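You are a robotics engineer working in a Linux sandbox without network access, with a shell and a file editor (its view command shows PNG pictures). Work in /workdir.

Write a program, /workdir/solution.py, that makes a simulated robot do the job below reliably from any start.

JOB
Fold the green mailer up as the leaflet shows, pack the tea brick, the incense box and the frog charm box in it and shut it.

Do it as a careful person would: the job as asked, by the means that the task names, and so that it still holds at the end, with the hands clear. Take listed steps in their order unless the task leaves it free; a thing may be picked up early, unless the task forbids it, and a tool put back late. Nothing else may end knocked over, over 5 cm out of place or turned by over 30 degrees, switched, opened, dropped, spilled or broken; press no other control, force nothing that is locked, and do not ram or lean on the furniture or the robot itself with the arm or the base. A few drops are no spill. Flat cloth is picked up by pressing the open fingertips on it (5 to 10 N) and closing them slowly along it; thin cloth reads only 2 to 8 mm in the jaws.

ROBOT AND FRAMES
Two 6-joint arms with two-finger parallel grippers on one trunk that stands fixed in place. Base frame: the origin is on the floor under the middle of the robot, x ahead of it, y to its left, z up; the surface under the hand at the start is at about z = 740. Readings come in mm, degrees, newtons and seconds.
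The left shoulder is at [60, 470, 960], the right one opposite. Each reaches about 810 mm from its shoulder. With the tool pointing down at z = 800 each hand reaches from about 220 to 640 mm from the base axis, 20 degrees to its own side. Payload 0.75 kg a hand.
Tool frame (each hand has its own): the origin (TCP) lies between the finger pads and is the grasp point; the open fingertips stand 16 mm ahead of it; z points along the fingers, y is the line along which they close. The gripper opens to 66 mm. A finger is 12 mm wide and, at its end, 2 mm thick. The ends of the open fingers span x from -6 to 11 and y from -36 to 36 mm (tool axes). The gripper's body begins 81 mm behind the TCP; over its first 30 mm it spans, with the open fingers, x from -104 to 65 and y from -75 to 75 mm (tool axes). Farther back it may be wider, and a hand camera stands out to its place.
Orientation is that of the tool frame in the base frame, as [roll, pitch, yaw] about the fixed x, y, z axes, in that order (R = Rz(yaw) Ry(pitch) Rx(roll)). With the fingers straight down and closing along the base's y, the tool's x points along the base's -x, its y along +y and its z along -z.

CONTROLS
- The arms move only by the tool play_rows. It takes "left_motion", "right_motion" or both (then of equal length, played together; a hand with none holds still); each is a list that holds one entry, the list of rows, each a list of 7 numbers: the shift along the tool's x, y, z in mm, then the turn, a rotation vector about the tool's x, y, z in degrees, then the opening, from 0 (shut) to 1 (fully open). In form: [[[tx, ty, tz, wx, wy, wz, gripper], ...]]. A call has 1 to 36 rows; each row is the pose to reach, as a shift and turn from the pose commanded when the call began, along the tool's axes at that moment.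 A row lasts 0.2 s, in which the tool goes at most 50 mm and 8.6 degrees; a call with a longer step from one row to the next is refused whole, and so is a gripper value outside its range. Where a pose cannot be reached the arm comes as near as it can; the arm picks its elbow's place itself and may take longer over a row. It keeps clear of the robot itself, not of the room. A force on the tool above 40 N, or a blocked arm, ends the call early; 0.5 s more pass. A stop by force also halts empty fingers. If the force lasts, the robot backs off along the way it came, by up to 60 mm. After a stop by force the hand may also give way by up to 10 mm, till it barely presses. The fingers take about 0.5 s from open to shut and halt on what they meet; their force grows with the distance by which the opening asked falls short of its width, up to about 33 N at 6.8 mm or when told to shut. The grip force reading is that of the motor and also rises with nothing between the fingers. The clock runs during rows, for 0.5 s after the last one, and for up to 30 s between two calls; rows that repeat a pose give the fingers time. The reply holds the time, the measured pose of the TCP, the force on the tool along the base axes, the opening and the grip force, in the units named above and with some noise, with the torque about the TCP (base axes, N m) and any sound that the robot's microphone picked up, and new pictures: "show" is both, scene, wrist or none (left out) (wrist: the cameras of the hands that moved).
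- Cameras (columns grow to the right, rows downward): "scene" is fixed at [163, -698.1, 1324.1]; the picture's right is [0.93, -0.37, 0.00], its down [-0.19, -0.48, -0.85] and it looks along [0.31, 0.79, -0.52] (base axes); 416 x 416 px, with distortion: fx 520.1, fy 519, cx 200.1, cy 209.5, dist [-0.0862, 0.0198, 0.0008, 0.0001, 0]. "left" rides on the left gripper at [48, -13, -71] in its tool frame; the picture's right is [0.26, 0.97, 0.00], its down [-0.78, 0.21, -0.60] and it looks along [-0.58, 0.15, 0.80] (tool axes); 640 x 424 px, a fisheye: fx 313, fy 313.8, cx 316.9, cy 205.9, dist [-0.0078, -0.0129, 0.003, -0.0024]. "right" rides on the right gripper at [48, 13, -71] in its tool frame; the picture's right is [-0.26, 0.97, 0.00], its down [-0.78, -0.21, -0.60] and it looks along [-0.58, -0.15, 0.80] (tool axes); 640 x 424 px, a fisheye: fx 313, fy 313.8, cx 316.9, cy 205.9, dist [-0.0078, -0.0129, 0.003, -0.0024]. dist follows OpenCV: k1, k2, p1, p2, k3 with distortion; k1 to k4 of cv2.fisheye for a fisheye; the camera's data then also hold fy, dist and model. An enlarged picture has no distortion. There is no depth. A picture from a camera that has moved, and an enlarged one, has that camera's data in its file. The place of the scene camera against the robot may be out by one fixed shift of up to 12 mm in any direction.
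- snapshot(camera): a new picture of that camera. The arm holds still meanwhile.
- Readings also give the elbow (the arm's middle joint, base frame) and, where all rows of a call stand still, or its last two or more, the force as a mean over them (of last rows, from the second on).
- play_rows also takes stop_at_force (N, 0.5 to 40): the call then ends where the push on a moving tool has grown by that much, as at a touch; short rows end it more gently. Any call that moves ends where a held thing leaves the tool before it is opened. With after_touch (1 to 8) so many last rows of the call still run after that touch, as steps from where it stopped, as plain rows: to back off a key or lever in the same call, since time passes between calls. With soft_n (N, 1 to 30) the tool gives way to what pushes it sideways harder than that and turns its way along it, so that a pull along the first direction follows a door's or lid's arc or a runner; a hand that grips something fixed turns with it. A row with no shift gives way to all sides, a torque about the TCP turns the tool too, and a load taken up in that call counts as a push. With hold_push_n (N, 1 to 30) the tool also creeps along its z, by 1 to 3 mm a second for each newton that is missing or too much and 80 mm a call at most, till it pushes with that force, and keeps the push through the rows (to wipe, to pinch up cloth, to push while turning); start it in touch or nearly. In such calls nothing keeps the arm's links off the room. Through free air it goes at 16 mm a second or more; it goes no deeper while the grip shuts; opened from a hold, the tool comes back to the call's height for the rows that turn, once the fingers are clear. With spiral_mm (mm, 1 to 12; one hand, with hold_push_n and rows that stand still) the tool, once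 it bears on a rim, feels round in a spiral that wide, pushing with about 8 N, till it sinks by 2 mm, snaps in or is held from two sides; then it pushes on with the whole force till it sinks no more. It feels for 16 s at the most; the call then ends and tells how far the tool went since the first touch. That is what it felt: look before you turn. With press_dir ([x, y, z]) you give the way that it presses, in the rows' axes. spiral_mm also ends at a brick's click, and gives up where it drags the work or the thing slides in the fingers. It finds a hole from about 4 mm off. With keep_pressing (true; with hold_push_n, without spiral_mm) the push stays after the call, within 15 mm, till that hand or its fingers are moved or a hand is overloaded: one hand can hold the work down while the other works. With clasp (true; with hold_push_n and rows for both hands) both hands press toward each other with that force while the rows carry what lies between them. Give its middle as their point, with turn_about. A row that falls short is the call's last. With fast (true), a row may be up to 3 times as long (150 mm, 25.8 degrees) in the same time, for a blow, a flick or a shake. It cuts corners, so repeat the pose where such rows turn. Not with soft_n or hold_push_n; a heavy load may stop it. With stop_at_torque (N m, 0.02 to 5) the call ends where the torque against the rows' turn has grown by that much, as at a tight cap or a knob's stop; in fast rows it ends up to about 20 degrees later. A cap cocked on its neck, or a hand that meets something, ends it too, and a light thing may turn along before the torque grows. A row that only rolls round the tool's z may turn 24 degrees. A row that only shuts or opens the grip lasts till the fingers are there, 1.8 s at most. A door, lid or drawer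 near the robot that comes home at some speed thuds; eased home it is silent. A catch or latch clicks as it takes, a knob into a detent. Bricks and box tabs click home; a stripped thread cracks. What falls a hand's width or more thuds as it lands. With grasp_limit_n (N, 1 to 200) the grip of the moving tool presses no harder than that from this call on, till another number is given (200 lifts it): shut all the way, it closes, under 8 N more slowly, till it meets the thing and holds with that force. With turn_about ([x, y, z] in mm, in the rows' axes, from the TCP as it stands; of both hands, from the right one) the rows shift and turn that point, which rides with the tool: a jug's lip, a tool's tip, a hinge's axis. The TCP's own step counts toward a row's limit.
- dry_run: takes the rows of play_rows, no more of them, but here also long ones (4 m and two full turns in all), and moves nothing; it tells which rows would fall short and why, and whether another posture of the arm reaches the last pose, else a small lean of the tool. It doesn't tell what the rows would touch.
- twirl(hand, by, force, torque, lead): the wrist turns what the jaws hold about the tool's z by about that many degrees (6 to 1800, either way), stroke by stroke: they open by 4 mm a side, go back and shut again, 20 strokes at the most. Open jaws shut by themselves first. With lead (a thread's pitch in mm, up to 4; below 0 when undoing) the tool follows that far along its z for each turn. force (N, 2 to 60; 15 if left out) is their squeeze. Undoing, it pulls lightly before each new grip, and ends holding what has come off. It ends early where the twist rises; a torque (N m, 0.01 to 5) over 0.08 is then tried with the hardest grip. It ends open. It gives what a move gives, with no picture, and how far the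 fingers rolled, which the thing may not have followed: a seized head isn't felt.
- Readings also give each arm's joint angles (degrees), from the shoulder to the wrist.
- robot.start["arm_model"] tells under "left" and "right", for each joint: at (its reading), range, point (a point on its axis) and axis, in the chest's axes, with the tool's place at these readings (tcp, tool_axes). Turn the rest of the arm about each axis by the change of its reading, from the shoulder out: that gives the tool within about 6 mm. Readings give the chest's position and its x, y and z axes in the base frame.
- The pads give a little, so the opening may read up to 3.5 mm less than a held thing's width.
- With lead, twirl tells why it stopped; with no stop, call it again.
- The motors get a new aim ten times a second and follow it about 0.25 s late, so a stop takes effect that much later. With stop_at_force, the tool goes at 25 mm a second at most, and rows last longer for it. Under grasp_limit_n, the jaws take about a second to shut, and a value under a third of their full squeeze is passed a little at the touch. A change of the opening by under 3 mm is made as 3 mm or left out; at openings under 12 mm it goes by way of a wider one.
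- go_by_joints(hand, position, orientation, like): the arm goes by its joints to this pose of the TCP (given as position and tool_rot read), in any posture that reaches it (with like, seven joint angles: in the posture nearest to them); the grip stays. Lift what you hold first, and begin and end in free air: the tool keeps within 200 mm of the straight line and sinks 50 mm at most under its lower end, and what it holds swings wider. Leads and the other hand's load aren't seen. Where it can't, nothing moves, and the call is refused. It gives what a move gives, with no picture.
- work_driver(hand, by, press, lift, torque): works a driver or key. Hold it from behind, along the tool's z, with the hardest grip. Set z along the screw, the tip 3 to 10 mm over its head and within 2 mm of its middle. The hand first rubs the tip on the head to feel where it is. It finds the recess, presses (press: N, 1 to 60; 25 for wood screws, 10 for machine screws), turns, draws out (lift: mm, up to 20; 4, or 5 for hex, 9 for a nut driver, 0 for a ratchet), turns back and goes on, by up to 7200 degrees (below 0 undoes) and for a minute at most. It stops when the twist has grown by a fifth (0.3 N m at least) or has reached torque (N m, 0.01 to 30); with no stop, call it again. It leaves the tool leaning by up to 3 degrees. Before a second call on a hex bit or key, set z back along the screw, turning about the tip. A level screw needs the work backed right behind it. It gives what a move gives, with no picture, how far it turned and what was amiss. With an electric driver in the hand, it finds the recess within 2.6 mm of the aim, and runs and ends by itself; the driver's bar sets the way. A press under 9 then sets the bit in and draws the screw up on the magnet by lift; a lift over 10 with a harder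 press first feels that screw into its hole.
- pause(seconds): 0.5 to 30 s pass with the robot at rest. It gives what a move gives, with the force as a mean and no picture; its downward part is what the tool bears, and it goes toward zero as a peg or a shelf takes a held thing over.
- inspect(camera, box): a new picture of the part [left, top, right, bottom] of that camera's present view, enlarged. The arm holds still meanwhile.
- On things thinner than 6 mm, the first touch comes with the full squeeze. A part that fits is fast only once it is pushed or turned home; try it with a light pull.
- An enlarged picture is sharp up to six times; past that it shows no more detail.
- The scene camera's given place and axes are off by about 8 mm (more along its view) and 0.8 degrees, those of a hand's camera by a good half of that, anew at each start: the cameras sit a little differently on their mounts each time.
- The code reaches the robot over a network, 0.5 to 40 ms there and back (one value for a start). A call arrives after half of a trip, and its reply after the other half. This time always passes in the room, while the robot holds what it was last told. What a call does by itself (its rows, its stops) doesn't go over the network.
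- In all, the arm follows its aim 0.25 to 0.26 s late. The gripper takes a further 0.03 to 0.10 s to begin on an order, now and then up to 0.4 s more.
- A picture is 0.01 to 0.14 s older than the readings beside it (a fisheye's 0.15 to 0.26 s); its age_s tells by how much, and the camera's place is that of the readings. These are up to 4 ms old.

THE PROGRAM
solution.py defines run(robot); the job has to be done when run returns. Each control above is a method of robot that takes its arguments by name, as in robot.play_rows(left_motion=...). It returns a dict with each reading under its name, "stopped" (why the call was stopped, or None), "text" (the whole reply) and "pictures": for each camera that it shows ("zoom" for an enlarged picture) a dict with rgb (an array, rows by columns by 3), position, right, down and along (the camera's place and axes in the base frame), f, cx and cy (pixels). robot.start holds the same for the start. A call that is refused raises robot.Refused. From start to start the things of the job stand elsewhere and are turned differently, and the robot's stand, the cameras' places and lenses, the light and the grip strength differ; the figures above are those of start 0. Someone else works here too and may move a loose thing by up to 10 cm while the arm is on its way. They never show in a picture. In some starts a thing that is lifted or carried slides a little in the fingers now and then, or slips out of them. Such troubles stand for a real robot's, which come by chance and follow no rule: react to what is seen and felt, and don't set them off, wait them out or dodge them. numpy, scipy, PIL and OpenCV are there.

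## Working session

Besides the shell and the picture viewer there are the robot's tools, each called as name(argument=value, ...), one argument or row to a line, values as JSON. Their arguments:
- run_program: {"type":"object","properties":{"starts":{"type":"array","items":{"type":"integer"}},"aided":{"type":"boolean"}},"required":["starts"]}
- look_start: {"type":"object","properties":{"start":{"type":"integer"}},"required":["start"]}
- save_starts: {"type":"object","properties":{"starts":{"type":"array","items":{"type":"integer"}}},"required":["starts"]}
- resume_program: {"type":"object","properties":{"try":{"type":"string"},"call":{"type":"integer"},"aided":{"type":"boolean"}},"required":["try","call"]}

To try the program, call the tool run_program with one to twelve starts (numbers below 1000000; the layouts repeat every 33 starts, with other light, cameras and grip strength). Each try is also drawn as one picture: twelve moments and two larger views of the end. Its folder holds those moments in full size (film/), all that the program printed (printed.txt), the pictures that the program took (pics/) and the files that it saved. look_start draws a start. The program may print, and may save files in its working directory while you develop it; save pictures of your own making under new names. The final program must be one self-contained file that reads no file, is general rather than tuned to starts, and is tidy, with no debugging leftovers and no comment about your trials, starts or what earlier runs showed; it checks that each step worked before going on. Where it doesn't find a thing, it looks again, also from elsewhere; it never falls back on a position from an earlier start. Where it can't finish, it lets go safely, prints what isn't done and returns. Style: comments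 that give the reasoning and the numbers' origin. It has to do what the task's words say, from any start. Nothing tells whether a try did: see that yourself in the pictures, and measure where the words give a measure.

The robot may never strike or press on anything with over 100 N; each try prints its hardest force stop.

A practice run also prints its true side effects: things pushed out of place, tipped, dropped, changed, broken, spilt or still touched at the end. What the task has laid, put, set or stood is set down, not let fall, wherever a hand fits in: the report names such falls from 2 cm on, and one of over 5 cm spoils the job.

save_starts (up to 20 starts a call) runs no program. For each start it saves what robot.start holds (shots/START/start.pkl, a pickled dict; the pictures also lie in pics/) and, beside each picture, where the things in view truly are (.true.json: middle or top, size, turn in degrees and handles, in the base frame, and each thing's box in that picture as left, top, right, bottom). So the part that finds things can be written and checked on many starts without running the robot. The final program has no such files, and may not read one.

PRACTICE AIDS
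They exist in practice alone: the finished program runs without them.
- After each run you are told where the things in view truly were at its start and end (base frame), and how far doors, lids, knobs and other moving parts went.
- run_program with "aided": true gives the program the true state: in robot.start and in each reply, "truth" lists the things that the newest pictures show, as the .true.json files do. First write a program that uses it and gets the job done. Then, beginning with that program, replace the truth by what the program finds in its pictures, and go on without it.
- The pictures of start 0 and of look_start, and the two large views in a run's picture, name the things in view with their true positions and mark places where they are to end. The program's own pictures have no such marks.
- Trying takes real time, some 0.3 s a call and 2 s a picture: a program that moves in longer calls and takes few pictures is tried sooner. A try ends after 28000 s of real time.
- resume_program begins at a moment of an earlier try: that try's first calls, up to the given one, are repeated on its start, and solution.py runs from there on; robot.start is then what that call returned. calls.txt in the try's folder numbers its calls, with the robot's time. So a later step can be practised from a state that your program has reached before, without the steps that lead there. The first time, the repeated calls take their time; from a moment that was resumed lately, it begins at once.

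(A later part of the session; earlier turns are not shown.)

```bash
cd /workdir && wc -l src/*.py
```

```text
    72 src/a_math.py
   165 src/b_arm.py
   138 src/c_card.py
   174 src/d_see.py
    48 src/dry.py
   285 src/e_move.py
    33 src/f_job.py
   459 src/g_fold.py
    86 src/h_shut.py
   186 src/i_pack.py
   149 src/j_plan.py
    17 src/k_look.py
     6 src/t1.py
     7 src/t2.py
    79 src/z_dev.py
  1904 total
```

```bash
cd /workdir/src && cat a_math.py b_arm.py c_card.py
```

```text
import itertools
import re

import cv2
import numpy as np
from scipy.optimize import least_squares
from scipy.spatial import KDTree
from scipy.spatial.transform import Rotation

# Units are mm, degrees and newtons throughout.
X, Y, UP = np.eye(3)
NONE = np.zeros(3)
TABLE, TABLE_EDGE = 740.0, 250  # the height of its top, and an x beyond which there is sure to be table


class Trouble(Exception):
    """A step did not work; the text says what is amiss."""


def vec(*numbers):
    return np.array(numbers, float)


def sin(angle):
    return np.sin(np.radians(angle))


def cos(angle):
    return np.cos(np.radians(angle))


def atan2(y, x):
    return np.degrees(np.arctan2(y, x))


def wrap(angle):
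    return (angle + 180) % 360 - 180


def norm(v):
    return float(np.linalg.norm(v))


def turn(vector):
    return Rotation.from_rotvec(np.radians(vector)).as_matrix()


def turn_of(matrix):
    return np.degrees(Rotation.from_matrix(matrix).as_rotvec())


def ry(angle):
    c, s = cos(angle), sin(angle)
    return np.array([[c, 0, s], [0, 1, 0], [-s, 0, c]])


def rz(angle):
    c, s = cos(angle), sin(angle)
    return np.array([[c, -s, 0], [s, c, 0], [0, 0, 1]])


def upright(yaw, lean_x=0, lean_y=0):
    """A tool that points down with its camera looking toward `yaw` (it closes across that way),
    then leant so that the wrist goes toward +x and +y by the given angles."""
    return turn([-lean_y, lean_x, 0]) @ rz(yaw) @ ry(180)


def steps(first, last, most):
    """Values after `first` up to `last`, at most `most` apart."""
    return np.linspace(first, last, int(np.ceil(abs(last - first) / most - 1e-9)) + 1)[1:]


# ---------------------------------------------------------------------------------------------------------------
# Arms and hands

# The hand in its tool frame, measured in the cameras' pictures. A finger tapers: for each z, its least and
# greatest x and its thickness. The blocks are the finger rail, the motor, the two cameras and the wrist.
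TIP = vec(3.5, 0, 16)
FINGER = np.array([(-72, -23, 24, 31), (-62, -23, 24, 31), (-50, -31, 32, 27), (-41, -27, 28, 26), (-29, -22, 21, 23),
                   (-14, -14.5, 16, 16.5), (4, -6, 11, 8), (10, -2.5, 8, 4.5), (16, .5, 6.5, 1.5)])
BLOCKS = np.array([[(-30, -79, -98), (30, 79, -72)], [(-42, -36, -135), (35, 36, -72)],
                   [(35, -24, -92), (63, 24, -70)], [(-118, -23, -130), (-75, 23, -97)],
                   [(-85, -20, -136), (-40, 20, -110)], [(-30, -30, -230), (30, 30, -135)]], float)
# The trunk's deck overhangs the near edge of the table: how far it juts out, and its lower and upper side.
DECK = (175, 815, 855)


def block_points(low, high, spacing=12):
    axes = [np.linspace(a, b, int((b - a) / spacing) + 2) for a, b in zip(low, high)]
    points = np.stack(np.meshgrid(*axes, indexing='ij'), -1).reshape(-1, 3)
    return points[((points == low) | (points == high)).any(1)]


BODY_POINTS = np.vstack([block_points(*block) for block in BLOCKS])
FINGER_POINTS = np.array([(x, y, z) for z, a, b, t in FINGER for x in np.linspace(a, b, 4) for y in (0, t / 2, t)])


def hand_points(tcp, axes, grip):
    finger = FINGER_POINTS + 33 * grip * Y
    return np.vstack([finger, finger * [1, -1, 1], BODY_POINTS]) @ axes.T + tcp


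def hand_distance(tcp, axes, grip, points):
    """How near the given points come to a hand; 0 where one is inside it, and 50 at most."""
    local = (points - tcp) @ axes
    local = local[(np.abs(local + (28, 0, 107)) < (140, 130, 173)).all(1)]
    if not len(local):
        return 50.0
    outside = np.maximum(np.abs(local - BLOCKS.mean(1)[:, None]) - np.diff(BLOCKS, axis=1) / 2, 0)
    body = np.sqrt(np.einsum('bpk,bpk->bp', outside, outside).min())
    x, y, z = local[:, 0], np.abs(local[:, 1]) - 33 * grip, local[:, 2]
    low, high, thick = (np.interp(z, FINGER[:, 0], FINGER[:, k]) for k in (1, 2, 3))
    gaps = np.c_[.9 * np.maximum(low - x, x - high), np.maximum(-y, .9 * (y - thick)), np.maximum(z - 16, -72 - z)]
    return min(body, np.linalg.norm(np.maximum(gaps, 0), axis=1).min(), 50.0)


def deck_distance(points):
    front, low, high = DECK
    above = np.maximum(points[:, 2] - high, low - points[:, 2])
    return np.hypot(np.maximum(points[:, 0] - front, 0), np.maximum(above, 0)).min()


def leaflet_distance(points):
    """The leaflet leans back by 30 degrees behind the work, so the hands keep on this side of such a plane."""
    return ((580 - points[:, 0]) * cos(30) + (points[:, 2] - TABLE) * sin(30)).min()


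def clutter_distance(points):
    """Other people's things stand at the table's two ends, up to 130 mm high."""
    return np.maximum(330 - np.abs(points[:, 1]), points[:, 2] - TABLE - 130).min()


class Arm:
    """One arm: its kinematics, its calibration and what it was last told."""

    REAL = [0, 1, 3, 4, 5, 6]  # the third of the seven joints listed is fixed

    def __init__(self, start, name):
        model = start['arm_model'][name]
        points = np.array(model['point'])[self.REAL]
        self.name, self.sign = name, 1 if name == 'left' else -1
        self.limits = np.array(model['range'])[self.REAL]
        self.shoulder = points[1] + np.round(start['chest position'])
        upper = points[2] - points[1]
        self.upper, self.fore = norm(upper), norm(points[4] - points[2])
        self.reach = norm(model['tcp'] - points[4])
        self.kink = atan2(norm(upper[:2]), upper[2]) - model['at'][1]
        # What the readings are off by: six joint zeros, the arm's foot, the camera's place and its turn.
        self.errors = np.zeros(15)
        self.read(start)
        self.goal, self.sent = self.q.copy(), self.q.copy()
        self.grip, self.push = self.gap / 66, NONE
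        self.load = None  # the item that it carries

    def chain(self, q):
        """TCP, tool axes, and a point and the axis of each joint."""
        waist = rz(-self.sign * q[0])
        forearm = waist @ ry(q[1] + q[2])
        rolled = forearm @ rz(-self.sign * q[3])
        tool = rolled @ ry(q[4]) @ rz(-self.sign * q[5])
        elbow = self.shoulder + self.upper * waist @ vec(sin(q[1] + self.kink), 0, cos(q[1] + self.kink))
        wrist = elbow + self.fore * forearm[:, 2]
        points = np.array([self.shoulder, self.shoulder, elbow, wrist, wrist, wrist])
        axes = np.array([-self.sign * UP, waist[:, 1], waist[:, 1], -self.sign * forearm[:, 2], rolled[:, 1],
                         -self.sign * tool[:, 2]])
        return wrist + self.reach * tool[:, 2], tool, points, axes

    def jacobian(self, q):
        tcp, _, points, axes = self.chain(q)
        return np.vstack([np.radians(np.cross(axes, tcp - points).T), axes.T])

    def read(self, reply):
        """Take the readings over. The pose is given more finely than the joints, so it refines them."""
        if self.name + '_position' not in reply:
            return
        q = np.array(reply[self.name + '_joint angles'])[self.REAL]
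        tcp, tool = self.chain(q)[:2]
        seen = Rotation.from_euler('xyz', reply[self.name + '_tool_rot'], degrees=True).as_matrix()
        miss = np.r_[reply[self.name + '_position'] - tcp, turn_of(seen @ tool.T)]
        weight = vec(10, 10, 10, 20, 20, 20)
        system = np.vstack([self.jacobian(q) * weight[:, None], 30 * np.eye(6)])
        self.q = q + np.linalg.lstsq(system, np.r_[miss * weight, np.zeros(6)], rcond=None)[0]
        self.gap = reply[self.name + '_finger_gap']
        self.force = np.array(reply[self.name + '_wrist_force'])

    def pose(self, q, errors=None):
        """Where the TCP and its axes truly are when the joints read q."""
        errors = self.errors if errors is None else errors
        tcp, tool = self.chain(q + errors[:6])[:2]
        return tcp + errors[6:9], tool

    def postures(self, tcp, tool):
        """The joint readings that give this true pose: none, or the wrist bent either way."""
        to_wrist = tcp - self.errors[6:9] - self.reach * tool[:, 2] - self.shoulder
        span, bearing = norm(to_wrist), atan2(to_wrist[1], to_wrist[0])
        if span > self.upper + self.fore - 2 or span < 100:
            return []
        slope = atan2(norm(to_wrist[:2]), to_wrist[2])
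        upper = slope - np.degrees(np.arccos((self.upper ** 2 + span ** 2 - self.fore ** 2) / (2 * self.upper * span)))
        fore = slope + np.degrees(np.arccos((self.fore ** 2 + span ** 2 - self.upper ** 2) / (2 * self.fore * span)))
        rest = (rz(bearing) @ ry(fore)).T @ tool
        roll, bend = atan2(rest[1, 2], rest[0, 2]), atan2(norm(rest[:2, 2]), rest[2, 2])
        spin = atan2(rest[2, 1], -rest[2, 0])
        found = [vec(-self.sign * bearing, upper - self.kink, fore - upper + self.kink, -self.sign * wrap(roll + half),
                     way * bend, -self.sign * wrap(spin + half)) - self.errors[:6] for half, way in ((0, 1), (180, -1))]
        return [q for q in found if self.margin(q) > 1]

    def margin(self, q):
        return min((q - self.limits[:, 0]).min(), (self.limits[:, 1] - q).min())

    def ease(self, q):
        """Degrees to spare before a joint's stop, or the stretched elbow or wrist, where control gets poor."""
        return min(self.margin(q) + 15, abs(q[4]), q[2] - self.kink)

    def command(self, q, heading):
        """The joints to ask for so that the soft arm is at q and exerts self.push, its joints going the ways `heading`.

        Sag, friction band and stiffness (N m per degree) are fitted to the gap between commands and readings.
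        """
        tcp, _, points, axes = self.chain(q)
        at_wrist, at_tcp = (-(np.cross(p - points, UP) * axes).sum(1) for p in (points[4], tcp))
        sag = vec(0, -1.22 * at_wrist[1] / 400, -.33 * at_wrist[2] / 250, -.0023 * at_tcp[3], -.001 * at_tcp[4], 0)
        band = vec(.18, 1.05 * at_wrist[1] / 400, .4 * at_wrist[2] / 250, .15, .25, .15)
        torque = np.cross(axes, tcp - points) @ self.push / 1000
        # Under load the friction is less sure, so a lead that would take from the push is left out.
        heading = np.where(heading * torque < -.3, 0, heading)
        return q + sag + band * heading + torque / vec(2.6, 3.8, 6.2, 1.1, 2.2, .5)

    def camera(self, picture, q, errors=None):
        """A picture of the hand's camera, with the camera put where it truly was."""
        errors = self.errors if errors is None else errors
        (read_at, read_axes), (at, axes) = self.chain(q)[:2], self.pose(q, errors)
        change = axes @ turn(errors[12:]) @ read_axes.T
        place = at + axes @ (read_axes.T @ (picture['position'] - read_at) + errors[9:12])
        return dict(picture, position=place, **{k: change @ picture[k] for k in ('right', 'down', 'along')})


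# ---------------------------------------------------------------------------------------------------------------
# The mailer
#
# Its frame has the origin on the table under the middle of the base, x toward the lid and y to the left. The
# die-cut was measured in enlarged pictures of the flat blank. The card is 3 mm thick and hinges about its middle.

CARD = 3.0
WALL, LID, TUCK, TUCK_END = 50.5, 117.6, 215.0, 277.7  # creases and end along x
EAR, WING, SIDE, TOP, INNER, INNER_END = 84.9, 77.1, 88.3, 155.2, 162.1, 228.1  # and along y
SIDE_CREASES = [('side', 1), ('top', 1), ('inner', 1)]
# Where the mailer is worked on (x, y, yaw): aslant while it is flat and long, then square before the robot.
SLANT_PLACES, SQUARE_PLACE = [(350, -8, 45), (350, 8, -45)], (396, 0, 0)
BASE_POINTS = [(6, -40), (6, -20), (0, -40), (0, -20), (0, -55)]


def both(half):
    return half + [(x, -y) for x, y in half[::-1]]


def mirrored(outline, x=1, y=1):
    return [(a * x, b * y) for a, b in outline][::x * y]


def die_cut():
    """For each panel: the one it hangs on, the way from that to it, its crease's distance that way, its outline."""
    ear = [(116, EAR), (114.6, 106.7), (99.8, 132.1), (58, 132.1), (54.1, 128.2), (53.8, EAR)]
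    wing = [(210.2, WING), (189.2, 135.8), (162, 135.8), (138.9, 115.7), (126.6, 99.5), (121.3, 85.1), (120.3, WING)]
    panels = {
        'base': (None, X, 0, both([(WALL, SIDE), (-WALL, SIDE)])),
        'front': ('base', -X, WALL, both([(-WALL, 86), (-117.8, 86), (-117.8, 10.8), (-110, 7.7), (-107, 2)])),
        'back': ('base', X, WALL, both([(LID, 86), (WALL, 86)])),
        'lid': ('back', X, LID, both([(TUCK, 78.1), (LID, 78.1)])),
        'tuck': ('lid', X, TUCK, both([(TUCK_END, 51.1), (274.6, 61.4), (266.3, 69.6), (255.8, 72.8), (TUCK, 72.8)]))}
    for s in (1, -1):
        panels['front ear', s] = ('front', s * Y, EAR, mirrored(ear, -1, s))
        panels['back ear', s] = ('back', s * Y, EAR, mirrored(ear, 1, s))
        panels['wing', s] = ('lid', s * Y, WING, mirrored(wing, 1, s))
        panels['side', s] = ('base', s * Y, SIDE, mirrored([(52, SIDE), (52, TOP), (-52, TOP), (-52, SIDE)], 1, s))
        panels['top', s] = (('side', s), s * Y, TOP, mirrored([(48, TOP), (48, INNER), (-48, INNER), (-48, TOP)], 1, s))
        panels['inner', s] = (('top', s), s * Y, INNER, mirrored(
            [(48, INNER), (45, INNER_END), (9, INNER_END), (8, 231.2), (-8, 231.2), (-9, INNER_END), (-45, INNER_END),
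             (-48, INNER)], 1, s))
    return {name: (parent, way, crease, np.c_[outline, np.full(len(outline), CARD / 2)])
            for name, (parent, way, crease, outline) in panels.items()}


def fill(outline, spacing=7):
    """Points over a flat panel and along its edges."""
    low, high = outline.min(0), outline.max(0)
    contour = outline[:, :2].astype(np.float32)
    inside = [(x, y, CARD / 2) for x in np.arange(low[0], high[0], spacing) for y in np.arange(low[1], high[1], spacing)
              if cv2.pointPolygonTest(contour, (x, y), False) > 0]
    edges = [np.linspace(a, b, int(norm(b - a) / spacing) + 2) for a, b in zip(outline, np.roll(outline, -1, 0))]
    return np.vstack([np.reshape(inside, (-1, 3))] + edges)


PANELS = die_cut()
PANEL_POINTS = {name: fill(panel[3]) for name, panel in PANELS.items()}


def folded(folds, axes=np.eye(3), shift=NONE):
    """For each panel the turn and shift that take it from the flat blank to its place."""
    placed = {None: (axes, shift)}
    for name, (parent, way, crease, _) in PANELS.items():
        axes, shift = placed[parent]
        hinge, fold = way * crease + UP * CARD / 2, turn(np.cross(way, UP) * folds.get(name, 0))
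        placed[name] = axes @ fold, shift + axes @ (hinge - fold @ hinge)
    return placed


def set_after(angle):
    """Where a crease comes to rest after being bent this far: it keeps a good half, beyond the first 10 degrees."""
    return .57 * max(angle - 10, 0)


class Flap:
    """Creases that are bent together, and the point of a panel's cut edge by which they are worked."""

    def __init__(self, creases, panel, edge):
        self.creases, self.panel, self.edge = creases, panel, edge
        self.way = PANELS[panel][1]

    def along(self, angle):
        """The way from the crease to the edge, when the flap is bent by `angle`."""
        return self.way * cos(angle) + UP * sin(angle)

    def tool(self, stance, lean):
        """A hand that leans the flap's way. The stance tells how far it looks, and leans, to the left of that."""
        look, aside = stance
        return turn(np.cross(UP, self.way) * lean) @ rz(atan2(self.way[1], self.way[0])) @ upright(look, 0, aside)


class Mailer:
    """Where the mailer lies and how far each crease is folded."""

    def __init__(self, x, y, yaw, folds=()):
        self.x, self.y, self.yaw = x, y, yaw
        self.folds = {**dict.fromkeys(PANELS, 0.0), **dict(folds)}

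    @property
    def origin(self):
        return vec(self.x, self.y, TABLE)

    def changed(self, changes):
        """A copy with other values for 'x', 'y', 'yaw' or folds."""
        place = [changes.get(k, getattr(self, k)) for k in ('x', 'y', 'yaw')]
        return Mailer(*place, {name: changes.get(name, fold) for name, fold in self.folds.items()})

    def value(self, key):
        return self.folds[key] if key in self.folds else getattr(self, key)

    def placements(self):
        return folded(self.folds, rz(self.yaw), self.origin)

    def cloud(self, without=()):
        placed = self.placements()
        return np.vstack([points @ placed[name][0].T + placed[name][1] for name, points in PANEL_POINTS.items()
                          if name not in without] + [np.zeros((0, 3))])


ASIDE = (0, 12, -12, 24, -24)
STANCES = list(itertools.product((90, -90), ASIDE))  # in which the jaws close across a flap's edge
FRONT_FLAP = Flap(['front'], 'front', (-117.8, 45))
TUCK_FLAP = Flap(['tuck'], 'tuck', (TUCK_END, 20))
INNER_FLAP = Flap(SIDE_CREASES[1:], ('inner', 1), (22, INNER_END))


class Item:
    """One of the three small boxes. Its yaw is that of its long side; the jaws close across that."""

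    def __init__(self, name, length, width, height):
        self.name, self.size = name, vec(length, width, height)
        self.at, self.yaw = None, 0.  # the middle of its underside, in the base frame

    def cloud(self):
        half = self.size * (.5, .5, 0)
        return block_points(-half, self.size - half, 8) @ rz(self.yaw).T + self.at
```

```bash
cd /workdir/src && cat e_move.py f_job.py
```

```text
# ---------------------------------------------------------------------------------------------------------------
# Moving the hands

class Pose:
    """A hand's pose in the mailer's frame: the point midway between the fingertips, the tool's axes, the opening
    (0 to 1) and the force that the hand is to exert."""

    def __init__(self, at, axes, grip=0., push=NONE):
        self.at, self.axes, self.grip, self.push = np.array(at, float), axes, grip, np.array(push, float)

    def moved(self, step=NONE, **changes):
        return Pose(**{**vars(self), 'at': self.at + step, **changes})

    def turned(self, point, vector):
        spin = turn(vector)
        return Pose(point + spin @ (self.at - point), spin @ self.axes, self.grip, self.push)


def finger_at(point, axes, toward, grip=1., push=NONE):
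    """The pose that puts the end of one finger's pad at `point`: the finger that the other lies `toward` from."""
    return Pose(point + axes[:, 1] * np.sign(axes[:, 1] @ toward) * 33 * grip, axes, grip, push)


class Hands:
    """Moves the two hands. Poses are written for the left hand and side; face(-1) mirrors them for the right."""

    PARK = vec(5, -25, 125, 0, 75, 0)  # joints: folded up high over the arm's own side
    PACE = vec(2.2, 2.2, 1.6, .9, 1, .8) / 6  # rows per degree of each joint: about 25 mm a row at the hand

    def __init__(self, robot):
        self.robot = robot
        self.arms = {1: Arm(robot.start, 'left'), -1: Arm(robot.start, 'right')}
        self.mailer, self.things, self.locked = None, {}, set()  # locked: the sides whose tabs have clicked
        self.station = None  # where the mailer is to lie for the step at hand
        self.clicks, self.stirred = 0, True  # clicks heard so far; whether a hand has moved since the last look
        self.items = [Item('tea brick', 75, 46, 17), Item('incense box', 70, 36, 16), Item('frog charm box', 48, 44, 17)]
        self.face(1)

    def face(self, side):
        self.side, self.mirror = side, np.diag([1., side, 1.])
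        self.own, self.other = self.arms[side], self.arms[-side]

    def call(self, control, **arguments):
        reply = getattr(self.robot, control)(**arguments)
        for arm in self.arms.values():
            arm.read(reply)
        self.clicks += bool(re.search('heard:.*click', reply['text']))
        self.stirred |= control != 'snapshot'
        return reply

    def photo(self, arm):
        picture = developed(self.call('snapshot', camera=arm.name)['pictures'][arm.name])
        return arm, arm.q.copy(), picture

    @property
    def frame(self):
        return rz(self.mailer.yaw) @ self.mirror

    def to_base(self, pose):
        axes = self.frame @ pose.axes @ self.mirror
        return self.mailer.origin + self.frame @ pose.at - axes @ TIP, axes

    def pose_of(self, arm, q):
        tcp, axes = arm.pose(q)
        return Pose(self.frame.T @ (tcp + axes @ TIP - self.mailer.origin), self.frame.T @ axes @ self.mirror,
                    arm.grip, self.frame.T @ arm.push)

    def where(self, arm):
        return self.pose_of(arm, arm.q)

    def aim(self, arm):
        return self.pose_of(arm, arm.goal)

    def by_joints(self, arm, q):
        tcp, axes = arm.chain(q)[:2]
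        self.call('go_by_joints', hand=arm.name, position=tcp.tolist(), like=np.insert(q, 2, 0).tolist(),
                  orientation=Rotation.from_matrix(axes).as_euler('xyz', degrees=True).tolist())
        arm.sent = q

    def anchor(self, arm, q=None):
        """Rows count from the pose last commanded, which is unknown at first and after a stop. A move by joints
        makes it known: to the command q, or else to where the arm stands."""
        if q is None:
            arm.goal, arm.push = arm.q.copy(), NONE
        try:
            self.by_joints(arm, arm.command(arm.q, 0) if q is None else q)
        except self.robot.Refused:
            arm.sent = arm.command(arm.q, 0)

    def track(self, arm, poses, speed=15, spin=5, q=None):
        """Rows (joints, opening, force) along straight lines through the poses, from the arm's goal or from q."""
        last, q = (self.aim(arm), arm.goal) if q is None else (poses[0], q)
        rows = []
        for pose in poses:
            change = turn_of(last.axes.T @ pose.axes)
            for k in steps(0, 1, 1 / max(1, norm(pose.at - last.at) / speed, norm(change) / spin)):
                between = Pose(last.at + k * (pose.at - last.at), last.axes @ turn(k * change))
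                nearby = [p for p in arm.postures(*self.to_base(between)) if np.abs(p - q).max() < 45]
                if not nearby:
                    raise Trouble(f'the {arm.name} hand cannot reach {between.at.round()}')
                q = nearby[0]
                rows.append((q, last.grip + k * (pose.grip - last.grip),
                             self.frame @ (last.push + k * (pose.push - last.push))))
            last = pose
        return rows

    def play(self, tracks, slips=True, **options):
        """Plays rows for one or both arms ({arm: rows}), after checking that the hands miss each other."""
        count = max(map(len, tracks.values())) + 3  # the last rows let the arms settle
        tracks = {arm: rows + rows[-1:] * (count - len(rows)) for arm, rows in tracks.items()}
        for k in range(count - 3):
            states = [tracks[arm][k] if arm in tracks else (arm.goal, arm.grip) for arm in self.arms.values()]
            left, right = [(*arm.pose(state[0]), state[1]) for arm, state in zip(self.arms.values(), states)]
            if hand_distance(*left, hand_points(*right)) < 3:
                raise Trouble('the hands would meet')
        commands = {}
        for arm, rows in tracks.items():
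            commands[arm], since, heading, still = [(arm.sent, arm.grip)], arm.goal.copy(), np.zeros(6), 0
            for q, grip, arm.push in rows:
                # Friction opposes the way that each joint goes. At rest it fades, and a lead kept up against it
                # would turn into some 10 N on whatever the hand touches.
                still = still + 1 if np.allclose(q, arm.goal, atol=1e-3) else 0
                went = np.abs(q - since) > .05
                heading[went], since[went], arm.goal = np.sign(q - since)[went], q[went], q
                heading *= still < 2
                commands[arm].append((arm.command(q, heading), grip))
        # A row may go 50 mm and 8.6 degrees; longer ones are split, for both arms alike.
        rows = {arm: [] for arm in tracks}
        for k in range(count):
            ends = [(*arm.chain(c[k][0])[:2], *arm.chain(c[k + 1][0])[:2]) for arm, c in commands.items()]
            parts = max(1, *(max(norm(b - a) / 45, norm(turn_of(m.T @ n)) / 8) for a, m, b, n in ends))
            for arm, c in commands.items():
                rows[arm] += [(c[k][0] + s * (c[k + 1][0] - c[k][0]), c[k + 1][1]) for s in steps(0, 1, 1 / parts)]
        first, count = 0, len(rows[arm])
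        while first < count:
            motions = {}
            for arm in rows:
                start, axes = arm.chain(arm.sent)[:2]
                motion = []
                for arm.sent, arm.grip in rows[arm][first:first + 36]:
                    tcp, tool = arm.chain(arm.sent)[:2]
                    motion.append(np.r_[axes.T @ (tcp - start), turn_of(axes.T @ tool), np.clip(arm.grip, 0, 1)].tolist())
                motions[arm.name + '_motion'] = [motion]
            try:
                reply = self.call('play_rows', **motions, **options)
            except self.robot.Refused as refusal:
                reply = {'stopped': str(refusal), 'text': ''}
            slipped = re.search(r'row (\d+).*held thing left', reply['text'])
            first += int(slipped[1]) if slipped else 36
            if slipped and slips:
                # Card that gives way between the fingers counts as a lost grasp, which slackens both arms.
                first = min(first, count - 1)
                for arm in sorted(self.arms.values(), key=lambda arm: arm in rows):
                    self.anchor(arm, rows[arm][first - 1][0] if arm in rows else arm.sent)
            elif reply['stopped'] or 'short' in reply['text']:
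                for arm in self.arms.values():
                    self.anchor(arm)
                    arm.grip = 0 if arm.load else arm.gap / 66
                raise Trouble(f'a move was cut short: {reply["stopped"] or "out of reach"}')

    def go(self, arm, *poses, speed=15, spin=5, **options):
        self.play({arm: self.track(arm, poses, speed, spin)}, **options)

    def go_both(self, own, other, speed=15, spin=5):
        self.play({arm: self.track(arm, poses, speed, spin) for arm, poses in ((self.own, own), (self.other, other))})

    def obstacles(self, arm, without=()):
        """Points on all that the arm has to miss: the mailer, the other things and the other arm."""
        other = self.arms[-arm.sign]
        elbow, wrist = other.chain(other.goal)[2][2:4]
        clouds = [hand_points(*other.pose(other.goal), other.grip), *self.things.values()]
        clouds += [np.linspace(elbow, wrist, 15) + 30 * way for way in (X, -X, UP, -UP)]
        return np.vstack(clouds + ([self.mailer.cloud(without)] if self.mailer else []))

    def room(self, arm, q, grip, cloud):
        """The hand's distance from the nearest obstacle, from the table and from what surrounds the work."""
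        tcp, axes = arm.pose(q)
        points = hand_points(tcp, axes, grip)
        return min(hand_distance(tcp, axes, grip, cloud), deck_distance(points) - 8, points[:, 2].min() - TABLE,
                   leaflet_distance(points) + 15, clutter_distance(points) + 15)

    def route(self, arm, goal, grips):
        """Joints, a row apart, that lead to the goal through free air. Two trees of ways are grown from the two ends
        toward random postures till they meet; then corners are cut. Only near a tight end may the way be tight."""
        cloud, ends, dice = self.obstacles(arm), (arm.goal, goal), np.random.default_rng(0)
        rooms = [self.room(arm, end, grip, cloud) for end, grip in zip(ends, grips)]

        def rows_apart(a, b):
            return np.abs((b - a) * self.PACE).max(-1)

        def leg(a, b):
            """The part of the straight way that is free, and whether that is all of it."""
            way = [a + k * (b - a) for k in steps(0, 1, 1 / max(rows_apart(a, b), 1))]
            for k, q in enumerate(way):
                spans = [rows_apart(q, end) for end in ends]
                need = min(25, *(room - .3 * min(abs(room), 25) + 2.5 * max(span - 1, 0) for room, span in zip(rooms, spans)))
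                grip = grips[np.argmin(spans)] if min(spans) < 3 else max(grips)
                if arm.margin(q) < 1 or q[2] - arm.kink < 15 or self.room(arm, q, grip, cloud) < need:
                    return way[:k], False
            return way, True

        def grow(tree, target):
            way = tree[np.argmin(rows_apart(np.array([way[-1] for way in tree]), target))]
            more, whole = leg(way[-1], target)
            tree += [way + more[:k + 1] for k in range(len(more))]
            return way + more, whole

        trees = [[[end]] for end in ends]
        for k in range(600):
            near = (ends[k % 2], self.PARK)[k % 6 > 3]
            first, _ = grow(trees[k % 2], near + dice.normal(size=6) * (k > 1) * dice.uniform(1, 12) / self.PACE)
            second, met = grow(trees[1 - k % 2], first[-1])
            if met:
                rest, way = (first + second[-2::-1])[::1 - 2 * (k % 2)], [arm.goal]
                while len(rest) > 1:
                    cuts = ((n, *leg(rest[0], rest[n])) for n in range(len(rest) - 1, 1, -2))
                    n, more, _ = next((cut for cut in cuts if cut[2]), (1, rest[1:2], True))
                    way, rest = way + more, rest[n:]
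                return way[1:]
        raise Trouble(f'no free way for the {arm.name} hand')

    def swing(self, arm, q, grip):
        """Goes to the joints q through free air."""
        if np.allclose(arm.goal, q) and arm.grip == grip:
            return
        way, jump = self.route(arm, q, (arm.grip, grip)), False
        grips = np.interp(range(len(way)), (min(2, len(way) / 2 - 2), max(len(way) - 4, len(way) / 2 - 1)), (arm.grip, grip))
        # Rows cannot take the wrist through its stretched posture, so those parts are done by joints.
        for stretched, part in itertools.groupby(zip(way, grips, [NONE] * len(way)), key=lambda row: abs(row[0][4]) < 15):
            part = list(part)
            if jump:
                self.by_joints(arm, part[0][0])
                arm.goal = part[0][0]
            if not stretched:
                self.play({arm: part})
            jump = stretched

    def rehearse(self, arm, poses):
        """The best posture for a stroke: degrees to spare along it, and its rows."""
        best = (0, None)
        for q in arm.postures(*self.to_base(poses[0])):
            try:
                rows = self.track(arm, poses, 25, 10, q)
            except Trouble:
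                continue
            best = max(best, (min(arm.ease(row[0]) for row in rows), rows), key=lambda option: option[0])
        return best

    def approach(self, arm, poses):
        """Goes to the first of the poses, in the posture that suits the whole stroke."""
        ease, rows = self.rehearse(arm, poses)
        if ease < 15:
            raise Trouble(f'the {arm.name} hand cannot make its stroke')
        self.swing(arm, rows[0][0], poses[0].grip)

    def park(self, arm):
        self.swing(arm, self.PARK, arm.grip)

    def sweep(self, arm, poses):
        """Points on all that the hand passes through in a stroke."""
        rows = self.rehearse(arm, poses)[1]
        if not rows:
            raise Trouble(f'the {arm.name} hand cannot make its stroke')
        points = np.vstack([hand_points(*arm.pose(q), grip) for q, grip, _ in rows])
        return points[np.unique(np.floor(points / 11), axis=0, return_index=True)[1]]

    def free_poses(self, arm, points, hand, card):
        """Poses of the shut hand on any of the points, the best first: easy, upright, and well clear of the clouds
        of the other hand (the robot itself refuses to come within some 20 mm) and of the card."""
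        options = []
        for yaw, lean, way in itertools.product(range(0, 360, 30), (0, 12, 24, 34, 42), range(0, 360, 30)):
            axes = upright(yaw, lean * cos(way), lean * sin(way))
            for rank, point in enumerate(points if lean or not way else []):
                pose = Pose(vec(*point, CARD)[:3], axes)
                at = self.to_base(pose)
                ease = max(map(arm.ease, arm.postures(*at)), default=0)
                body = BODY_POINTS @ at[1].T + at[0]
                if min(ease, deck_distance(body), leaflet_distance(body) + 20, body[:, 2].min() - TABLE) < 22:
                    continue
                room = min(hand_distance(*at, 0, card), 16)
                room = min(room, hand_distance(*at, 0, hand) - 14) if room > 1 else 0
                if room > 1 and hand_distance(*at, 0, hand) > 19:
                    options.append((room + .2 * min(ease, 40) - .1 * lean - 2 * rank, pose))
        return [pose for _, pose in sorted(options, key=lambda option: -option[0])]

# ---------------------------------------------------------------------------------------------------------------
# The job

class Job(Hands):
    # Joints from which a hand sees the blank. They differ as much as they can, so that the views tell the
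    # errors of the arm's joints apart from those of the camera's mount.
    SURVEY = [(45, 5, 100, 0, 65, -20), (69, 39, 59, -36, 85, -112), (39, 54, 42, 9, 90, -144), (26, 30, 98, 51, 77, -43),
              (28, 1, 142, 70, 54, -42), (38, 21, 128, 149, 30, 75), (74, 45, 58, -13, 85, 76), (60, 5, 95, 0, 75, 40)]
    # From here a hand sees the whole mailer past its open fingers, and is out of the other's way.
    WATCH = (14, 5, 120, 66, 67, 18)
    # From these it sees its own half of the table.
    SEARCH = [(42, -26, 120, -4, 51, 129), (30, 17, 74, 6, 101, 11), (23, 20, 47, 34, 90, 120)]

    def survey(self):
        """Looks at the flat blank from many postures, which places it and calibrates both arms against it."""
        for arm in self.arms.values():
            self.anchor(arm)
        self.park(self.arms[-1])
        for _ in range(3):
            views = []
            for arm in self.arms.values():
                for q in self.SURVEY + [self.SEARCH[0], self.WATCH]:
                    self.swing(arm, vec(*q), 1)
                    views.append(self.photo(arm))
                self.park(arm)
            mailer, _ = search_blank([arm.camera(picture, q) for arm, q, picture in views])
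            mailer, agreeing = fit_arms(views, mailer)
            if agreeing >= 6:
                self.mailer = mailer
                return views
        raise Trouble('the flat mailer was not found')
```

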